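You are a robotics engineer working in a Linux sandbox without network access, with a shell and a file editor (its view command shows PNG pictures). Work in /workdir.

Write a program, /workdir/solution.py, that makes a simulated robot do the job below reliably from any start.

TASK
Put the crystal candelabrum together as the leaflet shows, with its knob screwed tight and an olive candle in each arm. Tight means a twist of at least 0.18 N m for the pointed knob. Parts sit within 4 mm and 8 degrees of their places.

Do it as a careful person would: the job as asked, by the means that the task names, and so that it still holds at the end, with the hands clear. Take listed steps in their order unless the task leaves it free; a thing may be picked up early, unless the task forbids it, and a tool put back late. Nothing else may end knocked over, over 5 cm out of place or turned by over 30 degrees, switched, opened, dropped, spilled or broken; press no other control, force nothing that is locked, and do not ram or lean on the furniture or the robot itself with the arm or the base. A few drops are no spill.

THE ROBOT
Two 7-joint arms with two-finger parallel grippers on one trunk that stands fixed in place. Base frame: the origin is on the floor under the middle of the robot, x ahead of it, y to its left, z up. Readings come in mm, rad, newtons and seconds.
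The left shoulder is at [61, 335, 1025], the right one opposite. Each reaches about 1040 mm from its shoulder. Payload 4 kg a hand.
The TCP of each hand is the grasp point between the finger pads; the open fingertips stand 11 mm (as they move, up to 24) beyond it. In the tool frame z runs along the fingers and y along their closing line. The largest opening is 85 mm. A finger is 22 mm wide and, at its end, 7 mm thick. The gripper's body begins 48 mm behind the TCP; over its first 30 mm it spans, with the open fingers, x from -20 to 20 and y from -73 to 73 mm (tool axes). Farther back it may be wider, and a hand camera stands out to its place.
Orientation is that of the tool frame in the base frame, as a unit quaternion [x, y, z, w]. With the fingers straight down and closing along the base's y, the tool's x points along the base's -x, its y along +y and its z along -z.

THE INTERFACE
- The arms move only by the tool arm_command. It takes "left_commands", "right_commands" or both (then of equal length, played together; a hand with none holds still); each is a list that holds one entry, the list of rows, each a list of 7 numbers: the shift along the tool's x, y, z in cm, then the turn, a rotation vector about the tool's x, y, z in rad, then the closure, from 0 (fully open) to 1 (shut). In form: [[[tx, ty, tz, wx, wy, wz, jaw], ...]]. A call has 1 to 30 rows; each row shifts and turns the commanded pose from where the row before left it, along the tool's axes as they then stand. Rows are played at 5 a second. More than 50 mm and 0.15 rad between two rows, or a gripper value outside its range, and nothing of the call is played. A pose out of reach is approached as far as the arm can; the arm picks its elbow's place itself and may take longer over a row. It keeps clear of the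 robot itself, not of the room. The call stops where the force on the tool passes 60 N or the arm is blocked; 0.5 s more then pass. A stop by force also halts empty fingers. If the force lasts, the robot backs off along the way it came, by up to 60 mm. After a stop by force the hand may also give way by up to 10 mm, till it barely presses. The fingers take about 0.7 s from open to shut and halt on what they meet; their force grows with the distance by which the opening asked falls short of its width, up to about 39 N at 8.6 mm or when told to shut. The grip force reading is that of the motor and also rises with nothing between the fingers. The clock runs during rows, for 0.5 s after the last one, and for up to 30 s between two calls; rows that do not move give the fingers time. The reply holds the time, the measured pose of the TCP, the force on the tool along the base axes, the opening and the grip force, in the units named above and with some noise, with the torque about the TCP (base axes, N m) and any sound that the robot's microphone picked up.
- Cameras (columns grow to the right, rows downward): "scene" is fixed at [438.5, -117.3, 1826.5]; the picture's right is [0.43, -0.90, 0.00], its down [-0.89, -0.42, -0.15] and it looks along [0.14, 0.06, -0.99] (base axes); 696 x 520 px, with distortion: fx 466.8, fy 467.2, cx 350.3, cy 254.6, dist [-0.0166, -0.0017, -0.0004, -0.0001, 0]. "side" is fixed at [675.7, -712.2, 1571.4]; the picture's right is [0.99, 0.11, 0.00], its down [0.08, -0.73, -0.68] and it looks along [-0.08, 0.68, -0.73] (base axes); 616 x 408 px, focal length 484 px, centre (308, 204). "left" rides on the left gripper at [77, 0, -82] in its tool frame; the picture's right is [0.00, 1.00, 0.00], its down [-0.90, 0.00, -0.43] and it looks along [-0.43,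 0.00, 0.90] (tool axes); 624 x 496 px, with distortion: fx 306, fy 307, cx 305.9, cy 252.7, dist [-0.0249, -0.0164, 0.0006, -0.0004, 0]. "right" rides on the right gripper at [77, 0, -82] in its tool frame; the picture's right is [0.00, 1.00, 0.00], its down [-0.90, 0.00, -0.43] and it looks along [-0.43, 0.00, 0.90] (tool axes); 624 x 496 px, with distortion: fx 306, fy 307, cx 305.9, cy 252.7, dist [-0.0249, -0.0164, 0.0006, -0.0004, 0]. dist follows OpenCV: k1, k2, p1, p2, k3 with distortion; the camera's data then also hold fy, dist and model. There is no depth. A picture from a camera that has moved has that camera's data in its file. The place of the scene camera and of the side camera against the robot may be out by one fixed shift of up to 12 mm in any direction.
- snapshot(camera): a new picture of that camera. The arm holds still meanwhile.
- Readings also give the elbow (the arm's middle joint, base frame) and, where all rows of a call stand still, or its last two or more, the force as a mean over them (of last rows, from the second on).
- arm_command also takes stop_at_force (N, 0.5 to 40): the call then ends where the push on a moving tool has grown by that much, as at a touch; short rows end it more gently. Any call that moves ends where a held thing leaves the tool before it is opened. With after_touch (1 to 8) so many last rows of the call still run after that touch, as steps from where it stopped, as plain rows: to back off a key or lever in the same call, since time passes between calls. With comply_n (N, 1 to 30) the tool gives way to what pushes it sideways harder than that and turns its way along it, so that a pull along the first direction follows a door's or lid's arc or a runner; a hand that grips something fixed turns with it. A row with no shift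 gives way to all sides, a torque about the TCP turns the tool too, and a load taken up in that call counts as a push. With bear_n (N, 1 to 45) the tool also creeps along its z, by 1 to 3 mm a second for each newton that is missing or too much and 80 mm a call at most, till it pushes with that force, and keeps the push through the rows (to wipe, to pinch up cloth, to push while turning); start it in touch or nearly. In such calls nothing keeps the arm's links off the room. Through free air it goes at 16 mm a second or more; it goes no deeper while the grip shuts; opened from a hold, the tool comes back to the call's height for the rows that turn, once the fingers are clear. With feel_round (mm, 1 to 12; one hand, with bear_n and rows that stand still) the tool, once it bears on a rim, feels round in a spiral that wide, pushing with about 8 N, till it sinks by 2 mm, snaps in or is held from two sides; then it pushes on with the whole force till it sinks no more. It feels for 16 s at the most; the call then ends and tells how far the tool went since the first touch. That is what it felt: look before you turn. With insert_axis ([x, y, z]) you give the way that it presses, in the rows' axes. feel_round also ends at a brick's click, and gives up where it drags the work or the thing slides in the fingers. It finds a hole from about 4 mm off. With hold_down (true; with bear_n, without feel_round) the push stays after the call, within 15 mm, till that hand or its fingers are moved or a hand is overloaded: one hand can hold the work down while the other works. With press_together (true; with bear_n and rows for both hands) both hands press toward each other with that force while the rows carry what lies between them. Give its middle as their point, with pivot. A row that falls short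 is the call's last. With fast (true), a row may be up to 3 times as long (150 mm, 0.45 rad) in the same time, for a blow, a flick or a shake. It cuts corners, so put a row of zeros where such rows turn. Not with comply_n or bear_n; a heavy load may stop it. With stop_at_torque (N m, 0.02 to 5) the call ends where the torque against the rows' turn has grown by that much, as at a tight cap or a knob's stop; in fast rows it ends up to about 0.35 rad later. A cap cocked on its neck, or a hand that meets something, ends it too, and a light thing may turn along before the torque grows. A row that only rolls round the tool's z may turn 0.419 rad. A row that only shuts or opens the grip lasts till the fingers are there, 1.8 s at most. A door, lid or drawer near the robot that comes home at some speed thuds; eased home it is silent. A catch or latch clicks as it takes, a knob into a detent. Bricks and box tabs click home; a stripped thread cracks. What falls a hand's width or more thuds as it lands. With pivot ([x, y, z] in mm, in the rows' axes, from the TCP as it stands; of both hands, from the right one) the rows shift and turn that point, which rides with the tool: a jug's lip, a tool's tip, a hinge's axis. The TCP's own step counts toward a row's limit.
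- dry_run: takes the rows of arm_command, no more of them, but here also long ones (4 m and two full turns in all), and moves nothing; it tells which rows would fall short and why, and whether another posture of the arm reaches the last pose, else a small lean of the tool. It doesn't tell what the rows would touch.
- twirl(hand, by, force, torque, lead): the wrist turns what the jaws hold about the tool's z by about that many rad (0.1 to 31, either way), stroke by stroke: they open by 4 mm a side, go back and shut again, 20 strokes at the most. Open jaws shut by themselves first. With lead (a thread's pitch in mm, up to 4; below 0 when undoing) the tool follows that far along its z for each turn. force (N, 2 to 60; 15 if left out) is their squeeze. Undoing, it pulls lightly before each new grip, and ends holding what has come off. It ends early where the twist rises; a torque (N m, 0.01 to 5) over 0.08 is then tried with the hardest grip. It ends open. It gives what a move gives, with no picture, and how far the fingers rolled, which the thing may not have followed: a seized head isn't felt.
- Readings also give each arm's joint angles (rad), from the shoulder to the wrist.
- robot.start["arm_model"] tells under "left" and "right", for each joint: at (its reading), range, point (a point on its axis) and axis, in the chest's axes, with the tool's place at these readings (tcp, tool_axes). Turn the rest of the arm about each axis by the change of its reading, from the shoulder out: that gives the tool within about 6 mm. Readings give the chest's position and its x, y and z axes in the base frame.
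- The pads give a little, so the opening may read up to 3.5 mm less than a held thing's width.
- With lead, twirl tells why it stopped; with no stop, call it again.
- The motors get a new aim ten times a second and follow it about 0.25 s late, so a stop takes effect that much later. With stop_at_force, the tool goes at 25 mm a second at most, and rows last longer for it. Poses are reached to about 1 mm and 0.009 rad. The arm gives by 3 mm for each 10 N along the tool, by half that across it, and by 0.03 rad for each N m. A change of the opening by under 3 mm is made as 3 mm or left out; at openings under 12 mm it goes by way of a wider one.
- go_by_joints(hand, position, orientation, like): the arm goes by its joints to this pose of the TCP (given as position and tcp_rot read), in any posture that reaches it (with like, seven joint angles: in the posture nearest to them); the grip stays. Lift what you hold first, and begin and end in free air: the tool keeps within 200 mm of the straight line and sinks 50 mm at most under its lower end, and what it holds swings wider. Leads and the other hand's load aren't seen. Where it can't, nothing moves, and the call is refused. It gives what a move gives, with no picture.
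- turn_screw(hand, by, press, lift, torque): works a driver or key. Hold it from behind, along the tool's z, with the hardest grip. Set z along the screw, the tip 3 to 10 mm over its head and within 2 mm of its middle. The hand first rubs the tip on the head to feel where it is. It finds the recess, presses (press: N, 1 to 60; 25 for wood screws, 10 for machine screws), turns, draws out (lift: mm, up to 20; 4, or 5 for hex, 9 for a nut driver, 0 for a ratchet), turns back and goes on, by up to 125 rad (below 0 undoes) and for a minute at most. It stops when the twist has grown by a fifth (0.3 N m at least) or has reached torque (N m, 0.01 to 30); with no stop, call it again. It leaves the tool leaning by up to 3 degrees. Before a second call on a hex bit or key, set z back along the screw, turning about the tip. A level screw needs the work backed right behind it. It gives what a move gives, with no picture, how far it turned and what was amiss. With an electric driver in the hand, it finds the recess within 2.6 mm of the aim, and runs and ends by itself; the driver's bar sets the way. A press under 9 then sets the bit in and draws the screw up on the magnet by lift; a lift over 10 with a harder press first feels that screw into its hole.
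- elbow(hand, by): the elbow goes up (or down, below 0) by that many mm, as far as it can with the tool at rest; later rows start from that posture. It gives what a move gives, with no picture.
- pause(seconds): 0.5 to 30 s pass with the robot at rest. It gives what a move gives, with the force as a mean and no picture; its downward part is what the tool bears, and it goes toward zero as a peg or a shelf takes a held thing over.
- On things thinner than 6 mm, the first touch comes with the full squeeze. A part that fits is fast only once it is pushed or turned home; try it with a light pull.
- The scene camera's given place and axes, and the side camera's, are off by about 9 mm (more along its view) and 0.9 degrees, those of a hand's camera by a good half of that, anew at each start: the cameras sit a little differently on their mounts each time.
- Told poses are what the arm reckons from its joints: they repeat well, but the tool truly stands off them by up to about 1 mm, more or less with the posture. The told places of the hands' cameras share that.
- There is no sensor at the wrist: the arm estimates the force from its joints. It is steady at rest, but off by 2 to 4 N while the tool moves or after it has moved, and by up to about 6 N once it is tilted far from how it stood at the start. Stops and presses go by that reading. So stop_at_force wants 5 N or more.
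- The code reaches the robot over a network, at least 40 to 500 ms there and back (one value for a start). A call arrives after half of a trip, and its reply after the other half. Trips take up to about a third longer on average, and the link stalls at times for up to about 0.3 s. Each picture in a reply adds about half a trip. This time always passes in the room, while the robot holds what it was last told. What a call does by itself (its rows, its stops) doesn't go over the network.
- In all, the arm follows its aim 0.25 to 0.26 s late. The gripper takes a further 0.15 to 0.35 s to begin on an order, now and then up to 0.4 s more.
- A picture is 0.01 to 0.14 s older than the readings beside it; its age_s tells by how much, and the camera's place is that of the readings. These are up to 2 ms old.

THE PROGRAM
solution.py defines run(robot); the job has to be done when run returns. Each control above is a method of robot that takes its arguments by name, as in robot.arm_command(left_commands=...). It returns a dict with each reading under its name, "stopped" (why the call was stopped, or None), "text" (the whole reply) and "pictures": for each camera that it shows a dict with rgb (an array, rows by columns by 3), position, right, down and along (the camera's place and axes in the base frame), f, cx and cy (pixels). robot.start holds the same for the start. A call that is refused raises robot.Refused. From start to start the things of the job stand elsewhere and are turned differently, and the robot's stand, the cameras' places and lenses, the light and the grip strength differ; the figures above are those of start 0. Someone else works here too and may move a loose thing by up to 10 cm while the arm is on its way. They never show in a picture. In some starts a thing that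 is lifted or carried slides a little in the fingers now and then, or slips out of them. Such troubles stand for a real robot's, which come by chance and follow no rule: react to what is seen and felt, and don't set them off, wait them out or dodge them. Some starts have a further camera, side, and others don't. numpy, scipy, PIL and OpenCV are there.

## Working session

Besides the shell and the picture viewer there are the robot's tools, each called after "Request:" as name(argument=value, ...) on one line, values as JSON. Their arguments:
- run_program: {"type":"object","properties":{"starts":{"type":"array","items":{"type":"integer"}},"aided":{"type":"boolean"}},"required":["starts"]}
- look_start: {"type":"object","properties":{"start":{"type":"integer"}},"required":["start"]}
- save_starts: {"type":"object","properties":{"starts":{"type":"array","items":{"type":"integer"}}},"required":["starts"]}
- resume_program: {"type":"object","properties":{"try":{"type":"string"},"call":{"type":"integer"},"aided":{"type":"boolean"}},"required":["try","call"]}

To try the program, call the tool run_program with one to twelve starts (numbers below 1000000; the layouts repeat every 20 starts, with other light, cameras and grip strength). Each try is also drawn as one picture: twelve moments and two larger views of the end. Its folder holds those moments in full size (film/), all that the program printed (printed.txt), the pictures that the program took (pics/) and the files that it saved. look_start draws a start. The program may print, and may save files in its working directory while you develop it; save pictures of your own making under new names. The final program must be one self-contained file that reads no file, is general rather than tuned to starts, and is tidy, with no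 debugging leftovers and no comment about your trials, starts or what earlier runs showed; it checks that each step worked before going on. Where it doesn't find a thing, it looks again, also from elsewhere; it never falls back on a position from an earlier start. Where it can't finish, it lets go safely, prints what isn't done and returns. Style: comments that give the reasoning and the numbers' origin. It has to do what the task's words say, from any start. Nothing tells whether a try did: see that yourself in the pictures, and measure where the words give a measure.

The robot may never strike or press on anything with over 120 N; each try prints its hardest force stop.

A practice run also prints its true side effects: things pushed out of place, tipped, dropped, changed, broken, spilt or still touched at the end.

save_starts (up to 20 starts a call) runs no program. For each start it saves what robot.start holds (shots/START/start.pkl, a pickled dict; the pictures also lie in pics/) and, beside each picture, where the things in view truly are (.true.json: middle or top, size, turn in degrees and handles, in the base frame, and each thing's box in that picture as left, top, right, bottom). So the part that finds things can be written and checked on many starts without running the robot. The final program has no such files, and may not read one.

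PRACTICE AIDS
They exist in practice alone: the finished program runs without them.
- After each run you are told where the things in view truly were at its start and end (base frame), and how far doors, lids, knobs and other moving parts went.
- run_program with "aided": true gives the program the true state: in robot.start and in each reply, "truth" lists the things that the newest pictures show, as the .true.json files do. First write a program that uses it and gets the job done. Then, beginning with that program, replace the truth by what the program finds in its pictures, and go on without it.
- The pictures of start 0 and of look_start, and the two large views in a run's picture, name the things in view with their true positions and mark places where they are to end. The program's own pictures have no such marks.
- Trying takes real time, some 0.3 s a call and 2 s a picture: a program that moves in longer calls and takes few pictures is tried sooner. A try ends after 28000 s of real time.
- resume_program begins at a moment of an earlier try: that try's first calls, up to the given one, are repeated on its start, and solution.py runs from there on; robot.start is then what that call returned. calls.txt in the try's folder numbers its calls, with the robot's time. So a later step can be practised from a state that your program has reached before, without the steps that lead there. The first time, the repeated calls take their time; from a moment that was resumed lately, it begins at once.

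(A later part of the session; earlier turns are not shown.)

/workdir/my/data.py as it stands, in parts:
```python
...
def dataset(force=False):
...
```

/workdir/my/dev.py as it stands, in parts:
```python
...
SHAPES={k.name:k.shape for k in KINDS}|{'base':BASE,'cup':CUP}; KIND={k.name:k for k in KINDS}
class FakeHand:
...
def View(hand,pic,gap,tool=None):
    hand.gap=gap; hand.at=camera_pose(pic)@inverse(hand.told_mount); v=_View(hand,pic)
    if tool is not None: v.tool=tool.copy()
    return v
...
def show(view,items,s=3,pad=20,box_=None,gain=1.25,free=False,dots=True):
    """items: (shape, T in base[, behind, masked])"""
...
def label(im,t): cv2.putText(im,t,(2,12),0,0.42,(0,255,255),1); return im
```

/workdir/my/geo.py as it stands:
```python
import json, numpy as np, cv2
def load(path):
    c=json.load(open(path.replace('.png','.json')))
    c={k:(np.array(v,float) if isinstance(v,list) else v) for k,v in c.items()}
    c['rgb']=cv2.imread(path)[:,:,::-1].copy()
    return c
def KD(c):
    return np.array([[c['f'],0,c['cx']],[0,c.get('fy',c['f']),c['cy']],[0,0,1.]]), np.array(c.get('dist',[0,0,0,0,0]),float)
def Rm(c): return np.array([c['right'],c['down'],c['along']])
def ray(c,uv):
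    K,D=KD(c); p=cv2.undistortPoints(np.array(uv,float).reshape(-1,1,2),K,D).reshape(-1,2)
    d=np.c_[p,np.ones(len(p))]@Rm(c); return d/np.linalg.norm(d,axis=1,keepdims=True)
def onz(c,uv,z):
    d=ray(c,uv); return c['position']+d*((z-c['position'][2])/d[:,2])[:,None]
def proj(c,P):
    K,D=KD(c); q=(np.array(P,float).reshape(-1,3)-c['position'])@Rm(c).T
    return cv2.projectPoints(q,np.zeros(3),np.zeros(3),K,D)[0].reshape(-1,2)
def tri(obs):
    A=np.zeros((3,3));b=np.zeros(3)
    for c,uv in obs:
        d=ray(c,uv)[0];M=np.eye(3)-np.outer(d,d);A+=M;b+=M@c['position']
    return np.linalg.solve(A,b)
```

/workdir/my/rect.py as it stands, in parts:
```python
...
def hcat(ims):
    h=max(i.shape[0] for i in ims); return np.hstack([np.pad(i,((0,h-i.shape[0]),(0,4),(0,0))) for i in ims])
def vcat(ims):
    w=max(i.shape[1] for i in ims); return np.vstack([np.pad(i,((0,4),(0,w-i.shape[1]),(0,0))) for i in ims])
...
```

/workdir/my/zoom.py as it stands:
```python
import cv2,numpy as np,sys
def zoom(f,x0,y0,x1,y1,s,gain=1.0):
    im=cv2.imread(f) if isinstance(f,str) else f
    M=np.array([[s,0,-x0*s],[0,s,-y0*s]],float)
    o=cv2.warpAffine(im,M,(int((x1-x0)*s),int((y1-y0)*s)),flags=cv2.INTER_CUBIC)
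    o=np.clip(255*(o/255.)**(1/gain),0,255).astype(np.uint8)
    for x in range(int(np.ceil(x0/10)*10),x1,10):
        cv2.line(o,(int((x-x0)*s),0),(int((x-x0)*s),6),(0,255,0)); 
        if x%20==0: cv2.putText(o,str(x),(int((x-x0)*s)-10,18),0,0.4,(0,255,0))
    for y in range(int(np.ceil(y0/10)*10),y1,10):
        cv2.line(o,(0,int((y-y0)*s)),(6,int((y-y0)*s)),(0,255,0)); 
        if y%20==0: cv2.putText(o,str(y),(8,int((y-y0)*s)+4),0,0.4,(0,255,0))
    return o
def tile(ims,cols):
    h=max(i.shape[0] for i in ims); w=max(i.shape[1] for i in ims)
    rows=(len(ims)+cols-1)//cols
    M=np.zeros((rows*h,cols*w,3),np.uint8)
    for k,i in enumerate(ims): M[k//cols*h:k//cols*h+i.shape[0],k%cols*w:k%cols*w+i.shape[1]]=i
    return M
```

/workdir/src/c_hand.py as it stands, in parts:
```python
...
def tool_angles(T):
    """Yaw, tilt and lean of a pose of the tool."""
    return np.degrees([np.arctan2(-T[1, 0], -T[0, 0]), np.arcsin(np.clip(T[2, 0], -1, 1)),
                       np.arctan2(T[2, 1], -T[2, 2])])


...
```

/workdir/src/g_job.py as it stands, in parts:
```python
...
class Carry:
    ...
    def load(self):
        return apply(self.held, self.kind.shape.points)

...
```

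```bash
cd /workdir; cat my/mock.py; sed -n 1,140p /tmp/mock/log.txt | cut -c1-220
```

```text
"""Kinematic stand-in for the robot, only for finding coding errors. usage: mock.py [seed] [drop:<kind>...]"""
import sys,os; os.makedirs('/tmp/mock',exist_ok=True); os.chdir('/tmp/mock')
exec(compile(open('/workdir/solution.py').read(),'solution.py','exec'))
rng=np.random.default_rng(int(sys.argv[1]) if len(sys.argv)>1 else 0); DROP=[a[5:].replace('_',' ') for a in sys.argv if a.startswith('drop:')]
Z=745; a_=np.radians(25.35); TOLD=np.eye(4); TOLD[:3,:3]=np.array([[0,1,0],[-np.cos(a_),0,-np.sin(a_)],[-np.sin(a_),0,np.cos(a_)]]).T; TOLD[:3,3]=[77,0,-82]
BT=pose((605,-10,Z),-90)
W=[[k,pose((x,y,Z),-90)@k.laid] for k,ps in ((LARGE_BEAD,[(670,125)]),(HUB,[(575,125)]),(SMALL_BEAD,[(660,-135)]),(KNOB,[(575,-135)]),(ARM,[(x,304) for x in (565,627,689,751)]),(RING,[(x,y) for x in (710,792) for y in (-220,-315)]),(CANDLE,[(x,y) for x in (560,625) for y in (-230,-310)])) for x,y in ps]
FIX=[(box((-12.5,12.5),(-12.5,12.5),(0,22))+(*T[:2,3],Z),(170,130,90)) for k,T in W if k.stand]+[(lathe((9,0),(9,4))+T[:3,3],(170,130,90)) for k,T in W if k is RING]
FIX+=[(apply(BT,s),(180,178,172) if i==0 else (170,110,40)) for i,s in enumerate(BASE.solids)]
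@cache
def tris(key):
    h=ConvexHull(np.frombuffer(key).reshape(-1,3)); return h.simplices,h.equations[:,:3]
class R:
    class Refused(Exception): pass
    def __init__(s):
        s.T={'left':tool_pose((440,134,1042),0),'right':tool_pose((432,-156,1068),0)}; s.yaw={'left':0.,'right':0.}; s.gap={'left':85.3,'right':85.3}; s.held={}; s.t=0; s.turned=0
        s.m={k:TOLD@step(rng.normal(size=6)*[3,3,5,.4,.4,.4]) for k in s.T}; s.start=s.rep(); s.start['pictures']={k:s.pic(k) for k in s.T}
    def rep(s,stopped=None):
        d={'stopped':stopped,'text':'time','time':s.t,'chest position':[0,0,1025]}
        for k,T in s.T.items():
            sg=1 if k=='left' else -1; el=np.array([61,335*sg,1400.]); az=heading(T[:3,3]-WRIST*T[:3,2]-el); j=180-sg*(s.yaw[k]-az)
            if abs(j)>178: print('!!! j7',k,j)
            d.update({k+'_position':T[:3,3].round(1).tolist(),k+'_tcp_rot':Rotation.from_matrix(T[:3,:3]).as_quat().round(3).tolist(),k+'_finger_gap':round(s.gap[k],1),k+'_wrist_torque':[0,0,0],k+'_force':[0,0,0],k+'_gripper_force':0,k+'_elbow':el,k+'_joint angles':[0]*6+[np.radians(j)]})
        return d
    def pic(s,k):
        C=s.T[k]@s.m[k]; Ci=inverse(C); im=np.full((496,624,3),(190,175,150),np.uint8)
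        def px(P): q=apply(Ci,P); return (np.clip(q[:,:2]/np.maximum(q[:,2:],1)*306+(306,252),-2000,2000)*16).round().astype(np.int32)
        for x in np.linspace(519,870,5)[:-1]:
            for y in np.linspace(-371,352,9)[:-1]: cv2.fillConvexPoly(im,px(oblong(x+44,y+45,45,46,Z)),(55,62,80),8,4)
        P=[(S,c,False,[]) for S,c in FIX]+[(apply(s.T[k],S),(35,35,35),False,[]) for S in finger_solids(s.gap[k])]
        for kind,T in W:
            for i,S in enumerate(kind.shape.solids):
                L=[apply(T,circle(6.7,71)+(65,0,0))] if kind is ARM and i==0 else [apply(T,oblong(0,0,4.45,4.45,22))] if kind is HUB else []
                P.append((apply(T,S),(105,108,50) if kind is CANDLE else (170,110,40),kind.colour==GLASS,L if T[2,2]>.8 else []))
        for S,c,glass,L in sorted(P,key=lambda p:-np.linalg.norm(p[0].mean(0)-C[:3,3])-(1000 if p[0][:,2].max()<Z+19 else 500 if len(p[0])==144 else 0)):
            if glass: continue
            t,n=tris(S.tobytes()); uv=px(S)
            for tt,nn in zip(t,n):
                if nn@(C[:3,3]-S[tt[0]])>0: cv2.fillConvexPoly(im,uv[tt],tuple(float(v) for v in np.array(c)*(.75+.25*nn[2]+.1*nn[0])),8,4)
            for l in L: cv2.fillConvexPoly(im,px(l),(60,30,10),8,4)
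        for kind,T in W:
            if kind.colour==GLASS:
                p,t=kind.shape.edges(inverse(T)[:3]@C[:,3]); S=apply(T,kind.shape.corners); o=im.copy(); cv2.fillConvexPoly(o,cv2.convexHull(px(S)),(110,120,140),8,4); [cv2.fillConvexPoly(o,px(S)[tt],tuple(float(v) for v in np.array((110,120,140))*(1+.5*np.sin(40*nn.sum()))),8,4) for tt,nn in zip(*tris(S.tobytes())) if nn@(C[:3,3]-S[tt[0]])>0]; [cv2.polylines(o,[px(S)[tt]],True,(20,25,40),1,8,4) for tt in tris(S.tobytes())[0][::3] if kind is not RING]; im=cv2.addWeighted(im,.7,o,.3,0)
        g=s.gap[k]/2; tip=fingertip(s.gap[k])
        for sg in (-1,1): cv2.fillConvexPoly(im,px(apply(s.T[k],[[11,sg*(g+a),tip-b] for a,b in ((1.65,3.9),(6.85,3.9),(6.85,38.5),(1.65,38.5))])),(120,120,120),8,4)
        im=np.clip(cv2.GaussianBlur(im,(0,0),.6)+rng.normal(size=im.shape)*1.5,0,255).astype(np.uint8); Ct=s.T[k]@TOLD
        cv2.imwrite('pic_%03d_%s.png'%(ST['n']+1,k),im[...,::-1])
        return dict(rgb=im,position=Ct[:3,3],right=Ct[:3,0],down=Ct[:3,1],along=Ct[:3,2],f=306,cx=306,cy=252)
    def snapshot(s,camera): s.t+=.3; return {'pictures':{camera:s.pic(camera)},'time':s.t,'text':''}
    def dry_run(s,**kw):
        (key,rows),=kw.items(); k=key.split('_')[0]; T=s.T[k]; assert len(rows[0])<=30
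        for r in rows[0]:
            T=T@step([*np.array(r[:3])*10,*np.degrees(r[3:6])])
            if np.linalg.norm(T[:3,3]-WRIST*T[:3,2]-(61,335*(1 if k=='left' else -1),1025))>735: return {'text':'would fall short','stopped':None}
        return {'text':'every row is in reach','stopped':None}
    def floor(s,kind,T):
        if T[2,2]<.8: return Z-apply(T,kind.shape.corners)[:,2].min()
        seats=[BT@pose((0,0,{LARGE_BEAD:36,HUB:88,SMALL_BEAD:110,KNOB:152}[kind]))] if kind.count==1 else [BT@pose(yaw=y)@pose((21.5,0,90.7)) for y in range(0,360,90)] if kind is ARM else [A@pose((65,0,46 if kind is RING else 49)) for k,A in W if k is ARM]
        for S in seats:
            o=apply(inverse(S),T[:3,3]); e=np.hypot(*o[:2])
            if e<12: return (0 if e<1.5 else kind.travel)-o[2]
        return Z-T[2,3]
    def arm_command(s,stop_at_force=None,feel_round=None,bear_n=None,insert_axis=None,**kw):
        (key,rows),=kw.items(); k=key.split('_')[0]; assert 0<len(rows[0])<=30; s.t+=.8
        for r in rows[0]:
            assert np.linalg.norm(r[:3])<=5 and np.linalg.norm(r[3:6])<=.15 and 0<=r[6]<=1,r
            y0=tool_angles(s.T[k])[0]; s.T[k]=s.T[k]@step([*np.array(r[:3])*10,*np.degrees(r[3:6])]); s.yaw[k]+=wrap(tool_angles(s.T[k])[0]-y0); s.t+=.2; want=85.3*(1-r[6]); T=s.T[k]
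            if k in s.held:
                w,G=s.held[k]; w[1]=T@G
                if want>w[0].width:
                    del s.held[k]; s.gap[k]=want
                    if w[0] is ARM and w[1][2,2]>.8: w[1]=w[1]@pose(pitch=2)
                    continue
                if w[0].name in DROP and apply(w[1],w[0].shape.corners)[:,2].min()>Z+70:
                    DROP.remove(w[0].name); kind=w[0]; del s.held[k]; s.gap[k]=0
                    for _ in range(999):
                        A=pose((*np.clip(w[1][:2,3]+rng.normal(size=2)*60,(560,-330),(830,310)),Z),rng.uniform(0,360))@kind.rest(rng.integers(1,len(kind.fallen)+1) if kind.fallen else 0); P=apply(A,kind.shape.points)
                        if all(np.linalg.norm(P[:,None,:2]-(S.min(0)+S.max(0))[:2]/2,axis=2).min()>np.ptp(S[:,:2],axis=0).max()*.7+3 for S in [f[0] for f in FIX]+[apply(x[1],x[0].shape.corners) for x in W if x is not w and x[1][2,3]<Z+20]): break
                    w[1]=A; print('DROPPED',kind.name,apply(A,kind.shape.middle),heading(A[:,2])); return s.rep('the held thing left the tool')
                d=s.floor(*w)
                if d>0 and stop_at_force: s.T[k]=shifted(T,d*UP); w[1]=s.T[k]@G; return s.rep('touch')
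            elif want<s.gap[k]:
                s.gap[k]=want
                for w in W:
                    o=apply(inverse(T)@w[1],w[0].hold)
                    if want<w[0].width and abs(o[0])<16 and abs(o[1])<8 and 0<o[2]<32: w[1]=shifted(w[1],-o[1]*T[:3,1]); s.held[k]=(w,inverse(T)@w[1]); s.gap[k]=w[0].width; break
            else: s.gap[k]=want
            P=apply(T,gripper_points(round(s.gap[k])))
            for shape,A in [(BASE,BT)]+[(x[0].shape,x[1]) for x in W if x is not s.held.get(k,[0])[0]]:
                if P[:,2].min()<Z+270 and np.linalg.norm(A[:2,3]-T[:2,3])<230:
                    Q=P[(P[:,2]<apply(A,shape.corners)[:,2].max())&(np.linalg.norm(P[:,:2]-A[:2,3],axis=1)<135)]
                    if len(Q) and shape.depth(apply(inverse(A),Q)).max()>1.5: print('!!! collision at',T[:3,3],'with',A[:3,3])
        return s.rep()
    def twirl(s,hand,**kw):
        s.t+=60; s.turned+=1; s.T[hand]=shifted(s.T[hand],-2*UP); s.held.pop(hand,None); s.gap[hand]=34; W[3][1]=shifted(W[3][1],-2*UP)
        return s.rep('the twist at the wrist rose to the torque asked for' if s.turned>2 else None)
run(R())
  22    44 stock 3.6s base [605.1 -10.1 746.6] -0.02 off [0.1 1.4 0. ] mat [ 520.1 -370.1] [870.1 349.9] missing {}
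  22    44       candle [ 625. -308.  806.]  s2.19; candle [ 561. -229.  806.]  s2.12; candle [ 625. -229.  806.]  s2.08; candle [ 561. -308.  806.]  s1.64; arm [566. 251. 788.]  s1.02; arm [689. 251. 788.]  s0.98; arm [
  23    44 PLAN 0.6s large bead left from [670. 123. 772.] [200.7  40.   -0. ] to [605. -10. 783.] [202.5  40.   -0. ]
  25    49   pre d [ 0.4 -0.   0. ] [0. 0. 0.] s1.31 j7 -55
  29    55   took gap 44.3 grip 0 held [0.1 0.  0. ]
  31    59   sight part d [-0.4 -0.2 -0.9] [-0.   0.4 -0. ] s0.70 guide d [-0.2 -1.3  0. ] yaw -0.0 s0.96 j7 -73
  32    60   aim [  0.   -0.1 126.5]
  34    68   lower True [-0.1  0.  -0.8] F [0 0 0]
  38    72   shows True [-0.1  0.2  0. ] s1.74
  39    72 PLAN 0.4s hub left from [575. 124. 758.] [180.  25.   0.] to [605. -11. 835.] [180.  25.   0.]
  41    76   pre d [ 0.  -0.5  0. ] [0. 0. 0.] s0.98 j7 -29
  45    83   took gap 58 grip 0 held [ 0.1  0.  -0. ]
  47    87   sight part d [ 0.  -0.  -0.5] [-0. -0. -0.] s0.54 guide d [ 0.3 -0.1  0. ] yaw -0.0 s0.97 j7 -40
  48    88   aim [-0.   0.  74.5]
  49    93   lower True [-0.   0.  -0.5] F [0 0 0]
  53    97   shows True [0.1 0.2 0. ] s0.65
  54    97 PLAN 0.5s small bead right from [ 660. -135.  765.] [-65.4  10.    0. ] to [605. -11. 857.] [-67.5  10.    0. ]
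  57   105   pre d [-0.1  1.7  0. ] [2.5 0.  0. ] s1.12 j7 101
  61   112   took gap 30.3 grip 0 held [ 0.   0.  -0.1]
  63   115   sight part d [ 0.  -0.  -0.9] [-0.   0.3  0.5] s0.56 guide d [-0.2  3.1  0. ] yaw -0.0 s0.73 j7 87
  64   116   aim [-0.  -0.1 52.5]
  65   120   lower True [-0.  0. -1.] F [0 0 0]
  69   125   shows True [-0.   0.3  0. ] s1.04
  70   125 PLAN 0.7s knob right from [ 575. -134.  758.] [-78.1   5.    0. ] to [605.  -8. 899.] [-75.   5.   0.]
  72   128   pre d [-0.1  1.2  0. ] [1. 0. 0.] s1.41 j7 84
  76   135   took gap 26.2 grip 0 held [ 0.  0. -0.]
  78   138   sight part d [-0.   0.2 -0.2] [-0.   0.   0.1] s0.69 guide d [0.1 0.1 0. ] yaw -0.0 s0.67 j7 77
  79   139   aim [-0.  -0.  10.5]
  80   142   lower True [-0.  -0.  -0.2] F [0 0 0]
  87   330    ! twirl the twist at the wrist rose to the torque asked for []
  87   330   tight [605.1  -8.2 919. ]
  91   334   shows True [ 0.8 -0.5  0. ] s0.90
  92   334 PLAN 0.3s arm right from [566. 251. 788.] [-181.1   25.    -3. ] to [605. -33. 837.] [-180.   25.    0.]
  94   338   pre d [0.  2.8 0. ] [-90.    2.7   0. ] s1.18 j7 -57
  98   345   took gap 20.8 grip 0 held [-0.   0.  -0.1]
 100   350   sight part d [-0.4 -0.3  0. ] [ 0.2  0.3 -0.1] s0.53 guide d [0.1 1.8 0. ] yaw -0.0 s0.40 j7 -30
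 101   351   aim [-0.   0.  23.3]
 102   354   lower True [-0.   0.   0.1] F [0 0 0]
 106   358   shows True [ 0.2 -0.   0. ] s1.01
 107   358 PLAN 0.1s arm left from [689. 251. 788.] [179.2  10.   -2.7] to [584. -10. 837.] [90. 10.  0.]
 110   365   pre d [0.3 0.1 0. ] [-89.6   2.7   0. ] s1.17 j7 -10
 114   372   took gap 20.8 grip 0 held [-0.   0.   0.1]
 116   377   sight part d [-0.3 -0.1 -0.5] [0.1 0.2 0. ] s0.69 guide d [-1.4 -2.3  0. ] yaw -0.1 s0.41 j7 58
 117   379   aim [ 0.  -0.  23.4]
 118   382   lower True [ 0.  -0.  -0.5] F [0 0 0]
 122   386   shows True [ 0.1 -0.1  0. ] s1.00
 123   386 PLAN 0.1s arm right from [627. 251. 788.] [-181.8   35.    -3.3] to [625. -12. 837.] [-90.1  35.   -0. ]
 126   394   pre d [0.4 2.8 0. ] [-90.3   2.7   0. ] s1.08 j7 -57
 130   401   took gap 20.8 grip 0 held [0. 0. 0.]
 132   407   sight part d [ 0.2 -0.3  0.3] [ 0.3 -0.1 -0.2] s0.39 guide d [1.8 3.5 0. ] yaw -0.7 s0.30 j7 78
 133   408   aim [-0.  -0.  23.2]
 134   411   lower True [-0.  -0.   0.2] F [0 0 0]
 138   415   shows True [0.  0.2 0. ] s0.87
 139   415 PLAN 0.1s arm left from [750. 251. 788.] [179.5  10.   -2.7] to [606.  13. 837.] [-0.7 10.   0. ]
 142   422   pre d [ 1.1 -0.1  0. ] [-89.6   2.7   0. ] s1.17 j7 -10
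 146   429   took gap 20.8 grip 0 held [-0.  0. -0.]
 149   437   sight part d [ 0.   0.3 -0.7] [ 0.1 -0.1  0.2] s0.70 guide d [-1.4 -2.2  0. ] yaw -0.3 s0.41 j7 158
 150   439   aim [ 0.  -0.1 23.4]
 151   442   lower True [ 0.  -0.1 -0.6] F [0 0 0]
 155   446   shows True [-0.2 -0.2  0. ] s0.97
 156   446 PLAN 0.8s ring right from [ 709. -219.  752.] [-135.1   10.    -0. ] to [605.  77. 881.] [-135.1    8.6    1.4]
 159   454   pre d [1.  0.4 0. ] [0. 0. 0.] s2.28 j7 38
 163   461   took gap 46.4 grip 0 held [0.  0.  0.1]
 165   465   sight part d [ 0.2  0.1 -0.4] [-0.  -0.2  0.2] s0.39 guide d [1.8 3.1 0. ] yaw 89.7 s0.87 j7 8
 166   467   aim [ 0.1 -0.  29.1]
 167   470   lower True [ 0.  -0.  -0.8] F [0 0 0]
 171   474   shows True [0.  0.1 0. ] s0.86
 172   474 PLAN 0.6s ring right from [ 709. -314.  752.] [-134.2    5.     0. ] to [516. -12. 881.] [-134.9    6.4    1.4]
 174   479   pre d [1.3 0.3 0. ] [0.1 0.  0. ] s2.30 j7 46
 178   486   took gap 46.4 grip 0 held [-0.  0. -0.]
 180   491   sight part d [ 0.2  0.1 -0.7] [ 0.   0.2 -0.2] s0.43 guide d [1.1 4.3 0. ] yaw 179.9 s0.81 j7 9
 181   492   aim [ 0. -0. 29.]
 182   495   lower True [-0.  -0.  -0.8] F [0 0 0]
 186   500   shows True [-0. -0.  0.] s1.88
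 187   500 PLAN 0.3s ring right from [ 791. -314.  752.] [-135.4   15.     0. ] to [694. -10. 881.] [-136.1   13.6   -1.5]
 189   504   pre d [1.3 0.2 0. ] [-0.1  0.   0. ] s2.24 j7 48
 193   511   took gap 46.4 grip 0 held [-0.   0.  -0.1]
 195   515   sight part d [ 0.1  0.1 -0.5] [-0.  0. -0.] s0.36 guide d [0.4 0.3 0. ] yaw -0.7 s0.96 j7 19
 196   517   aim [ 0.  -0.  28.9]
 197   520   lower True [-0.   0.1 -0.6] F [0 0 0]
 201   524   shows True [0.1 0.  0. ] s1.65
 202   524 PLAN 0.3s ring right from [ 791. -219.  752.] [-165.   15.    0.] to [605. -98. 881.] [-165.6   15.5   -2. ]
 204   528   pre d [1.5 0.3 0. ] [0.3 0.  0. ] s2.22 j7 7
 208   534   took gap 46.4 grip 0 held [-0.  0.  0.]
 210   538   sight part d [ 0.   0.1 -0.6] [ 0.   0.1 -0. ] s0.40 guide d [0.4 0.2 0. ] yaw -90.0 s0.87 j7 -9
 211   540   aim [ 0.  0. 29.]
 212   543   lower True [-0.   0.  -0.8] F [0 0 0]
 216   547   shows True [-0.1 -0.1  0. ] s2.32
 217   547 PLAN 1.2s candle right from [ 625. -308.  806.] [-150.1   15.2   -0.3] to [607.  81. 884.] [-149.8   14.     1.8]
 219   550   pre d [1.2 0.9 0. ] [-0.  -0.7  0.8] s0.76 j7 32
 223   557   took gap 12.9 grip 0 held [0.  0.  0.1]
 225   562   sight part d [-1.2 -1.  -1.4] [-0.   0.6 -0.6] s0.58 guide d [-0.2 -0.2  0. ] yaw 89.7 s0.80 j7 -9
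 226   564   aim [ 0.1 -0.1 26. ]
 227   564   sight part d [ 1.1  0.4 -0.2] [ 0.  -0.6  0.2] s0.62 guide d [0.1 0.1 0. ] yaw 89.7 s0.78 j7 -9
 228   566   aim [-0.  0. 25.]
 229   569   lower True [ 0.   0.  -2.1] F [0 0 0]
 233   573   shows True [0.1 0.1 0. ] s0.73
 234   573 PLAN 0.7s candle right from [ 561. -308.  806.] [-150.1   20.3   -0.2] to [694.  -9. 884.] [-151.    18.3   -1.1]
 236   578   pre d [1.3 0.2 0. ] [-0.  -1.1  0.6] s1.01 j7 34
 240   585   took gap 12.9 grip 0 held [-0.  0. -0.]
 242   589   sight part d [ 2.8  0.9 -2.2] [-0.  -1.6  0.5] s0.36 guide d [ 0.  -0.4  0. ] yaw -0.7 s0.79 j7 3
 243   591   aim [-0.1 -0.1 25.9]
 244   591   sight part d [ 0.8  0.2 -0.1] [-0.  -0.4  0.1] s0.39 guide d [-0.   0.1  0. ] yaw -0.7 s0.76 j7 3
 245   593   aim [-0.  -0.1 25. ]
 246   594   lower True [-0.  -0.1 19.5] F [0 0 0]
 248   596   sight part d [ 1.6  0.5 -0.3] [-0.  -0.8  0.2] s0.42 guide d [0.1 0.1 0. ] yaw -0.7 s0.76 j7 3
 249   597   aim [-0.  -0.1 26. ]
 250   598   sight part d [ 0.9  0.2 -0.1] [-0.  -0.5  0.1] s0.41 guide d [-0.1 -0.1  0. ] yaw -0.7 s0.75 j7 3
 251   599   aim [ 0.1  0.  25. ]
 252   601   lower True [-0. -0. 19.] F [0 0 0]
 254   603   sight part d [ 1.7  0.5 -1.8] [-0.  -1.   0.4] s0.48 guide d [-0.   0.1  0. ] yaw -0.7 s0.75 j7 3
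 255   604   aim [ 0. -0. 26.]
 256   605   sight part d [ 0.8  0.1 -0.2] [ 0.  -0.5  0. ] s0.49 guide d [ 0.  -0.2  0. ] yaw -0.7 s0.77 j7 3
 257   606   aim [ 0.  -0.1 25. ]
 258   608   lower True [-0.1 -0.1 16.8] F [0 0 0]
 259   609   lower True [-0.2 -0.1 16.8] F [0 0 0]
 261   611   sight part d [ 1.8  0.5 -0.5] [-0.  -0.9  0.3] s0.50 guide d [-0.  0.  0.] yaw -0.7 s0.76 j7 3
 262   612   aim [-0.1  0.  25.9]
 263   612   sight part d [ 1.   0.2 -0.2] [ 0.  -0.5  0.2] s0.53 guide d [-0.   0.1  0. ] yaw -0.7 s0.77 j7 3
 264   614   aim [ 0.  -0.1 25. ]
 265   617   lower False [ 0.  -0.2 -6.5] F [0 0 0]
 266   619   lower False [  0.   -0.2 -12.5] F [0 0 0]
 266   619 MISHAP Mishap: the candle met nothing at its place
 288   662 stock 1.6s base [605.1 -10.1 746.6] -0.02 off [0.1 1.4 0. ] mat [ 520.1 -370.1] [870.1 349.9] missing {}
 288   662       candle [ 625. -229.  806.]  s1.94; candle [ 561. -229.  806.]  s1.29; candle [ 552. -310.  806.]  s0.56
 289   662 PLAN 0.6s candle left from [ 561. -229.  806.] [150.   20.5  -0. ] to [694. -10. 884.] [149.6  18.3   1.1]
 291   668   pre d [ 0.7 -4.   0.1] [ 0.  -0.9 -0.9] s0.80 j7 -22
 295   675   took gap 12.9 grip 0 held [-0.1  0.  -0.1]
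 297   679   sight part d [-1.4  1.2 -1.3] [-0.   0.8  0.7] s0.65 guide d [-0.2 -3.   0. ] yaw -0.7 s0.75 j7 3
 298   681   aim [ 0.  -0.1 26.1]
 299   681   sight part d [ 1.  -0.6  0. ] [ 0.  -0.4 -0.3] s0.63 guide d [ 0.1 -0.1  0. ] yaw -0.7 s0.81 j7 3
 300   682   aim [ 0.  -0.1 25. ]
 301   686   lower True [-0.1 -0.1 -1.4] F [0 0 0]
 305   690   shows True [-0.4  0.2  0. ] s0.94
 306   690 PLAN 0.9s candle right from [ 625. -229.  806.] [-90.   14.8   0.2] to [517.  -8. 884.] [-89.5  15.    2.1]
 309   697   pre d [0.8 2.4 0. ] [-0.  -0.6  1. ] s0.93 j7 88
 313   705   took gap 12.9 grip 0 held [-0.  0. -0.]
 315   708   sight part d [-0.6 -1.4 -1.7] [-0.   0.5 -0.8] s0.59 guide d [-0.9  0.1  0. ] yaw 179.9 s0.75 j7 62
 316   710   aim [ 0.1  0.1 26. ]
 317   710   sight part d [ 0.   1.1 -0.1] [0.  0.  0.5] s0.62 guide d [-0.  0.  0.] yaw 179.9 s0.75 j7 62
```

```bash
cd /workdir; cat my/dev.py; ls runs
```

```text
import sys,glob,json,os,time,pickle; sys.path.insert(0,'/workdir/my')
for _f in sorted(glob.glob('/workdir/src/[a-z]_*.py')): exec(compile(open(_f).read(),_f,'exec'))
from geo import load
from zoom import tile
from rect import hcat,vcat
np.set_printoptions(suppress=True,precision=2,linewidth=200)
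SHAPES={k.name:k.shape for k in KINDS}|{'base':BASE,'cup':CUP}; KIND={k.name:k for k in KINDS}
class FakeHand:
    def __init__(s,side,run=None):
        s.side=side; s.calibrated=False
        T=np.eye(4); a=np.radians(25.35); T[:3,:3]=np.array([[0,1,0],[-np.cos(a),0,-np.sin(a)],[-np.sin(a),0,np.cos(a)]]).T; T[:3,3]=[77,0,-82]
        s.told_mount=T; s.mount=T.copy()
_View=View
def View(hand,pic,gap,tool=None):
    hand.gap=gap; hand.at=camera_pose(pic)@inverse(hand.told_mount); v=_View(hand,pic)
    if tool is not None: v.tool=tool.copy()
    return v
def pics(run,side): return sorted(glob.glob(f'/workdir/runs/{run}/pics/*_{side}.png'))
def records(run):
    """views of a run that had the logging hook, each with .rec"""
    R=pickle.load(open(f'/workdir/runs/{run}/rec.pkl','rb')); out=[]
    for side in ('left','right'):
        rs=[r for r in R if r['side']==side]; fs=pics(run,side)
        for r,f in zip(rs,fs[len(fs)-len(rs):]):
            r['file']=f
    return R
def view_of(r):
    H=FakeHand(r['side']); H.told_mount=r['told']; H.mount=r['mount']; H.calibrated=True
    v=View(H,load(r['file']),r['gap'],r['tool']); v.rec=r; return v
def show(view,items,s=3,pad=20,box_=None,gain=1.25,free=False,dots=True):
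    """items: (shape, T in base[, behind, masked])"""
    U=[view.edges(it[0],inverse(view.camera)@it[1],*it[2:])[1] for it in items]; uv=np.vstack(U) if U else np.zeros((0,2))
    if box_ is None and not len(uv): box_=(0,0,624/s,496/s)
    x0,y0,x1,y1=box_ if box_ else (*np.maximum(uv.min(0)-pad,0),*np.minimum(uv.max(0)+pad,[624,496]))
    im=(255*(np.clip(view.rgb,0,255)/255)**(1/gain))[:,:,::-1].astype(np.uint8).copy()
    if free: im[...,2]=np.where(view.free>0,im[...,2],np.minimum(im[...,2].astype(int)+50,255))
    o=cv2.warpAffine(im,np.array([[s,0,-x0*s],[0,s,-y0*s]],float),(max(10,int((x1-x0)*s)),max(10,int((y1-y0)*s))),flags=cv2.INTER_CUBIC)
    for k,u in enumerate(U if dots else []):
      for p in (u-[x0,y0])*s:
        if np.all(abs(p)<5000): cv2.circle(o,(int(round(p[0]*8)),int(round(p[1]*8))),7,((0,255,0),(255,0,255))[k%2],-1,cv2.LINE_AA,3)
    return o
def label(im,t): cv2.putText(im,t,(2,12),0,0.42,(0,255,255),1); return im
002_start1
003_start0
004_start0
005_start0
006_start0
007_start0
008_start0
009_start0
010_start0
011_start1
012_start22
012_start23
012_start24
012_start25
013_start26
013_start27
013_start28
013_start29
013_start30
013_start31
014_start38
```

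```bash
cd /workdir; cat > my/mv.py <<'EOF'
"""show sights of the mock: mv.py n n n"""
from dev import *
R=pickle.load(open('/tmp/mock/rec.pkl','rb')); ims=[]
for n in map(int,sys.argv[1:]):
    r=[r for r in R if r['n']==n][0]
    H=FakeHand(r['side']); H.told_mount=r['told']; H.mount=r['mount']; H.calibrated=True
    C=r['tool']@r['told']; pic=dict(rgb=cv2.imread('/tmp/mock/pic_%03d_%s.png'%(n,r['side']))[...,::-1],position=C[:3,3],right=C[:3,0],down=C[:3,1],along=C[:3,2],f=306,cx=306,cy=252)
    v=View(H,pic,r['gap'],r['tool']); ims.append(label(show(v,[(SHAPES[k],T) for k,T in r['items']],s=2.5,box_=(220,130,400,480)),'%d %s'%(n,r['tag'])))
cv2.imwrite('/tmp/v.png',hcat(ims))
EOF
cd my; python3 mv.py 225 242 244 261
```

```text
(no output)
```

View /tmp/v.png

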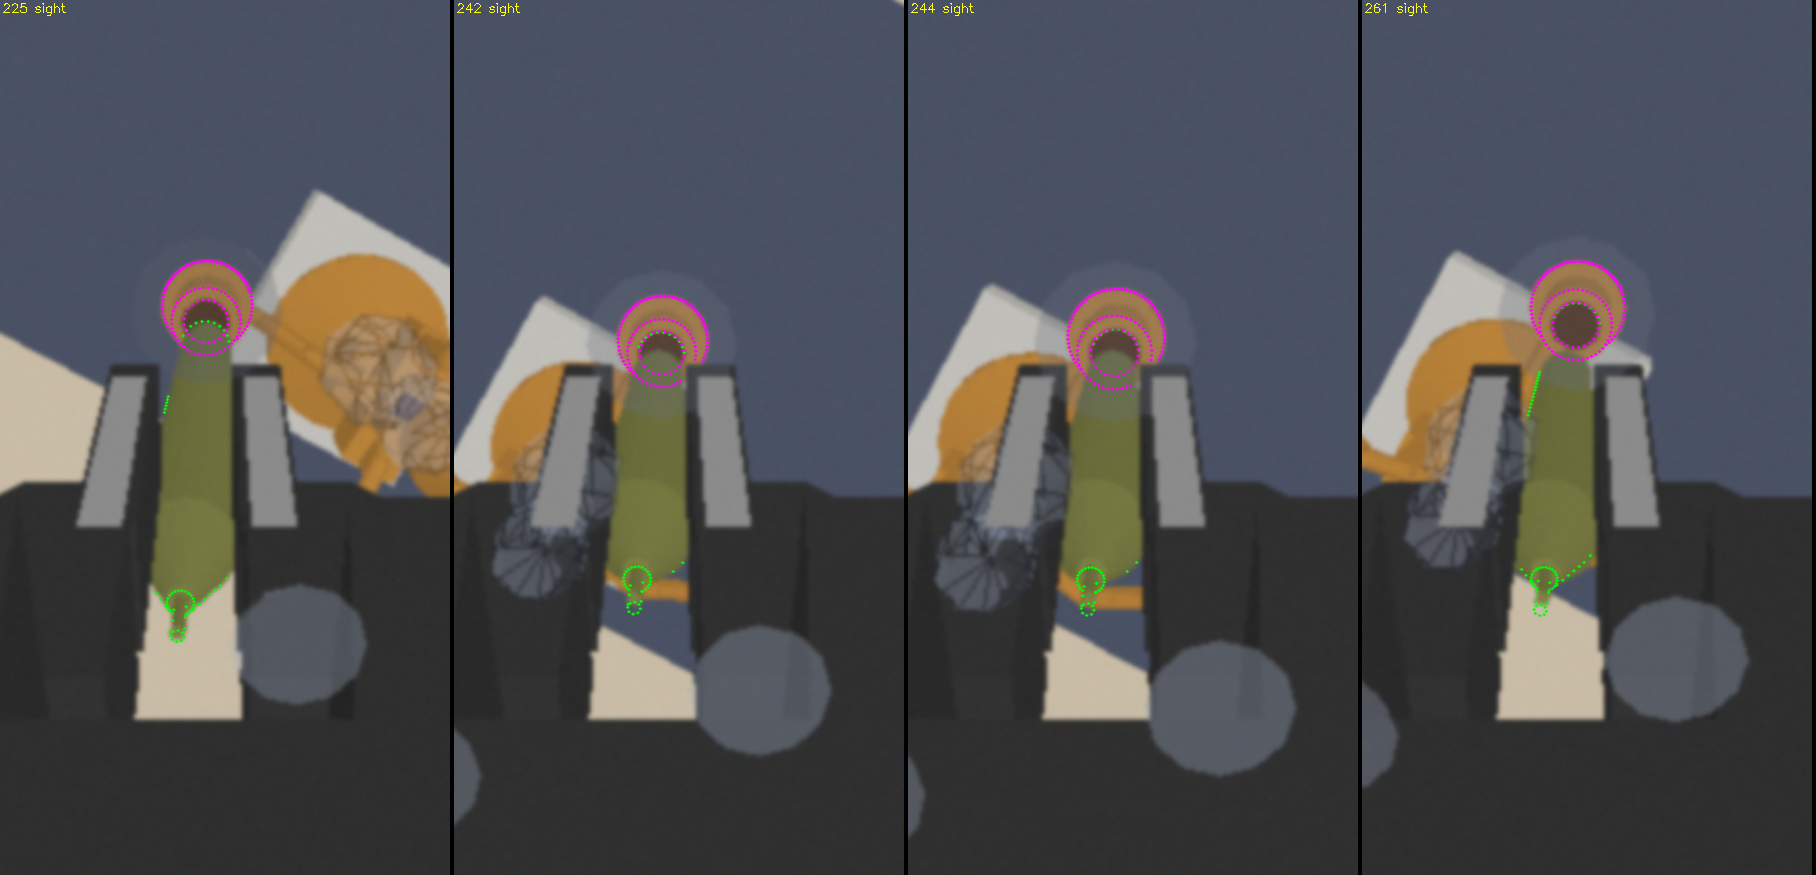

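```bash
cd /workdir; cat my/data.py | head -60; ls runs/013_start27/pics | grep png | tr '\n' ' '; echo; cat runs/013_start27/printed.txt | cut -c1-200 | head -60; ls runs/011_start1/pics | grep png | tail -30 | tr '\n' ' '; grep -n -i candle runs/011_start1/printed.txt | cut -c1-200 | head -40
```

```text
from t8 import *
def views013(run,side):
    fs=pics(run,side)[1:]; H=FakeHand(side); k=side=='right'
    names=(('large','ring'),('arm','small'),('arm2','knob'),('hub','candle')); opens=((66.4,66.4),(42.3,52.3),(42.3,46),(76,36)); shut=((44.4,0),(20.8,30.4),(20.8,26.3),(58,12.8))
    tags=[('s1',85.1),('s2',85.1)]
    extra=len(fs)-14-2*k
    for j in range(4):
        tags+=[('pre '+names[j][k],opens[j][k])]*(1+(extra if j==3 else 0))+[('lift '+names[j][k],shut[j][k]),('carry '+names[j][k],shut[j][k])]
    if k: tags+=[('over candle',12.8),('touch candle',12.8)]
    vs=[]
    for f,(t,g) in zip(fs,tags):
        v=View(H,load(f),g); v.tag=t; v.file=f; vs.append(v)
    return H,vs
def dataset(force=False):
    P='/workdir/my/mounts.pkl'; M=pickle.load(open(P,'rb')) if os.path.exists(P) and not force else {}; D={}
    for run in ['012_start%d'%i for i in (23,24,25)]+['013_start%d'%i for i in range(26,32)]:
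        for side in ('left','right'):
            if run[2]=='2':
                H,vs=survey(run,side); use=vs; lit=(1,2,3,5)
                for i,v in enumerate(vs): v.tag='v%d'%i
            else: H,vs=views013(run,side); use=[v for v in vs if v.tag[0] in 'sp' or v.tag.startswith('carry')]; lit=(0,1)
            if (run,side) not in M:
                x,s=cal(H,use,lit,False); M[run,side]=H.mount,pose((605,-10,745))@step([*x[6:9],0,0,x[9]]); print(run,side,x[:10],round(s,2))
            H.mount,H.base=M[run,side]; H.calibrated=True
            for v in vs: v.__dict__.pop('free',None); v.run=run
            D[run,side]=vs
    pickle.dump(M,open(P,'wb')); return D
if __name__=='__main__': dataset(True)
000_left.png 000_right.png 000_scene.png 000_side.png 002_left.png 003_right.png 006_left.png 007_right.png 009_left.png 010_right.png 016_left.png 017_right.png 020_left.png 021_right.png 026_left.png 027_right.png 032_left.png 034_right.png 036_left.png 037_right.png 043_left.png 044_right.png 049_left.png 050_right.png 053_left.png 054_right.png 059_left.png 060_right.png 063_left.png 064_right.png 069_left.png 070_right.png 073_left.png 074_right.png 081_right.png 087_right.png 
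   17.4 ['stops so far: 1', 'stopped in row 5 (right hand): the arm was blocked (hand on something outside); the commanded pose is now the measured one']
  short left [-0.8  0.1 -0.1]
  short right [14.6  5.6 40.6]
   20.0 ['stops so far: 1']
  short right [ 1.6 -0.1  1.6]
   22.5 ['stops so far: 1']
  short right [ 1.5 -0.4 -1.7]
large 44.4 ring 0.0
   lift ring off [ -1.5   0.4 -88.3] -90.0 0 gap 0.0
   26.7 ['stops so far: 1']
  short right [ 1.6 -0.5  0.1]
   carry ring off [  -1.6    0.5 -209.2] -90.0 0 gap 0.0
   31.5 ['stops so far: 2', 'stopped in row 9 (right hand): the arm was blocked (hand on something outside); the commanded pose is now the measured one']
  short left [-0.5  0.2 -0.3]
  short right [12.1  6.5 38.4]
   34.4 ['stops so far: 2']
  short right [0.7 0.6 2.2]
   37.8 ['stops so far: 2']
  short right [ 2.1 -0.2 -0.8]
   41.1 ['stops so far: 2']
  short right [-1.9 -0.4 -0.2]
   43.5 ['stops so far: 2']
  short left [-0.6 -1.3  1.2]
   45.9 ['stops so far: 2']
  short right [ 2.6  0.8 -0.3]
arm 20.7 small 30.4
   50.1 ['stops so far: 2']
  short left [-0.6  1.  -1.3]
  short right [ 2.5 -0.2  0.1]
   carry arm off [ 1.6  2.  -1.1] -90.0 0 gap 20.7
   54.4 ['stops so far: 2']
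  short left [ 3.2 -2.1  7.2]
  short right [-2.6 -0.6  2.4]
   57.1 ['stops so far: 2']
  short left [-0.1  1.5  0.8]
   60.7 ['stops so far: 2']
  short left [-2.7  0.5 -8.3]
  short right [-0.7  1.4 -0.6]
   64.1 ['stops so far: 2']
  short right [-1.6  0.5  0.7]
   66.1 ['stops so far: 2']
   68.5 ['stops so far: 2']
  short right [ 2.4 -0.8  0.2]
arm 20.7 knob 26.4
   72.7 ['stops so far: 2']
  short right [ 3.1 -0.2 -0.4]
   76.8 ['stops so far: 2']
  short right [-5.2  0.5  0.2]
   78.6 ['stops so far: 2']
   81.8 ['stops so far: 2']
  short right [ 1.9  0.1 -1.5]
   pre olive off [4.  3.  0.5] -93.0 5 gap 35.5
   85.2 ['stops so far: 2']
   pre2 olive off [0. 0. 0.] -93.0 5 gap 35.5
   88.7 ['stops so far: 2']
   90.8 ['stops so far: 2']
   93.2 ['stops so far: 2']
  short right [ 1.7 -0.5 -0.4]
hub 58.0 olive 12.8
   lift olive off [ 0.3  0.5 -0.6] -95.0 4 gap 12.8
274_right.png 281_right.png 287_right.png 295_right.png 304_right.png 310_right.png 317_right.png 322_right.png 330_right.png 337_right.png 343_right.png 348_right.png 356_right.png 362_right.png 368_right.png 377_right.png 386_right.png 397_right.png 403_right.png 411_right.png 419_right.png 426_right.png 432_right.png 438_right.png 446_right.png 453_right.png 459_right.png 468_right.png 476_right.png 483_right.png 
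```

```bash
cd /workdir/my; cat > t20.py <<'EOF'
from data import *
D=dataset(); ims=[]
for i in range(26,32):
    vs=D['013_start%d'%i,'right']; row=[]
    for v in vs:
        if v.tag in('carry candle','touch candle'): 
            print(i,v.tag,tool_angles(v.tool),v.tool[:3,3]); row.append(label(show(v,[],s=2,box_=(235,150,385,460)),'%d %s'%(i,v.tag)))
    ims.append(vcat(row))
cv2.imwrite('/tmp/v.png',hcat(ims))
EOF
python3 t20.py
```

```text
Traceback (most recent call last):
  File "/workdir/my/t20.py", line 2, in <module>
    D=dataset(); ims=[]
  File "/workdir/my/data.py", line 19, in dataset
    H,vs=survey(run,side); use=vs; lit=(1,2,3,5)
         ~~~~~~^^^^^^^^^^
  File "/workdir/my/t3.py", line 4, in survey
    L=[l for l in open(f'runs/{run}/printed.txt') if 'None' in l]; k=side=='right'; H=FakeHand(side); vs=[]
                  ~~~~^^^^^^^^^^^^^^^^^^^^^^^^^^^
FileNotFoundError: [Errno 2] No such file or directory: 'runs/012_start23/printed.txt'
```

View /tmp/v.png

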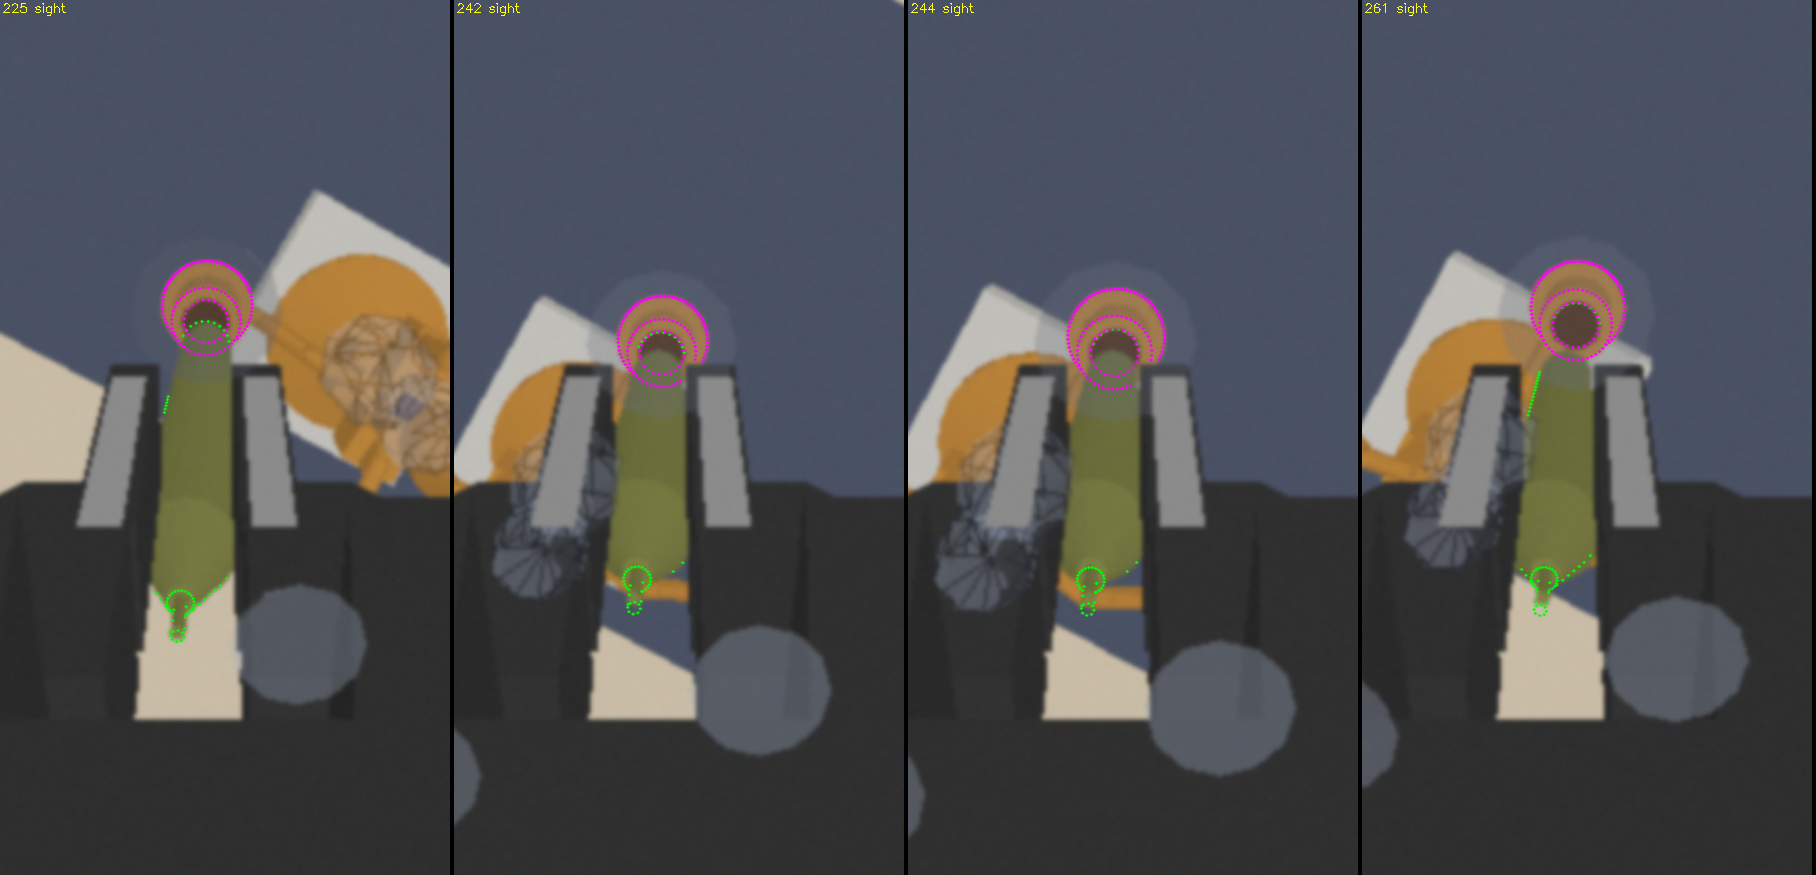

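```bash
cd /workdir; rm /tmp/v.png; python3 my/t20.py
```

```text
26 carry candle [-150.71   13.59   -0.79] [ 623.58 -231.51  979.51]
26 touch candle [-140.87   15.64   -1.  ] [630.43 218.86 929.79]
27 carry candle [-150.98   13.69   -0.91] [ 627.02 -228.13  979.61]
27 touch candle [-140.68   15.1    -1.03] [626.88 218.47 926.89]
28 carry candle [-150.95   13.22   -0.14] [ 624.37 -230.33  979.26]
28 touch candle [-140.72   14.6    -0.31] [627.54 214.76 925.84]
29 carry candle [-150.63   14.12   -0.95] [ 624.9  -232.93  979.1 ]
29 touch candle [-140.74   15.34   -1.23] [627.39 219.5  928.47]
30 carry candle [-150.41   13.38   -1.18] [ 626.02 -230.56  979.33]
30 touch candle [-140.69   15.04   -1.5 ] [624.96 220.52 924.66]
31 carry candle [-150.71   13.83   -1.24] [ 623.11 -231.75  979.69]
31 touch candle [-140.64   15.04   -1.33] [624.34 221.1  925.15]
```

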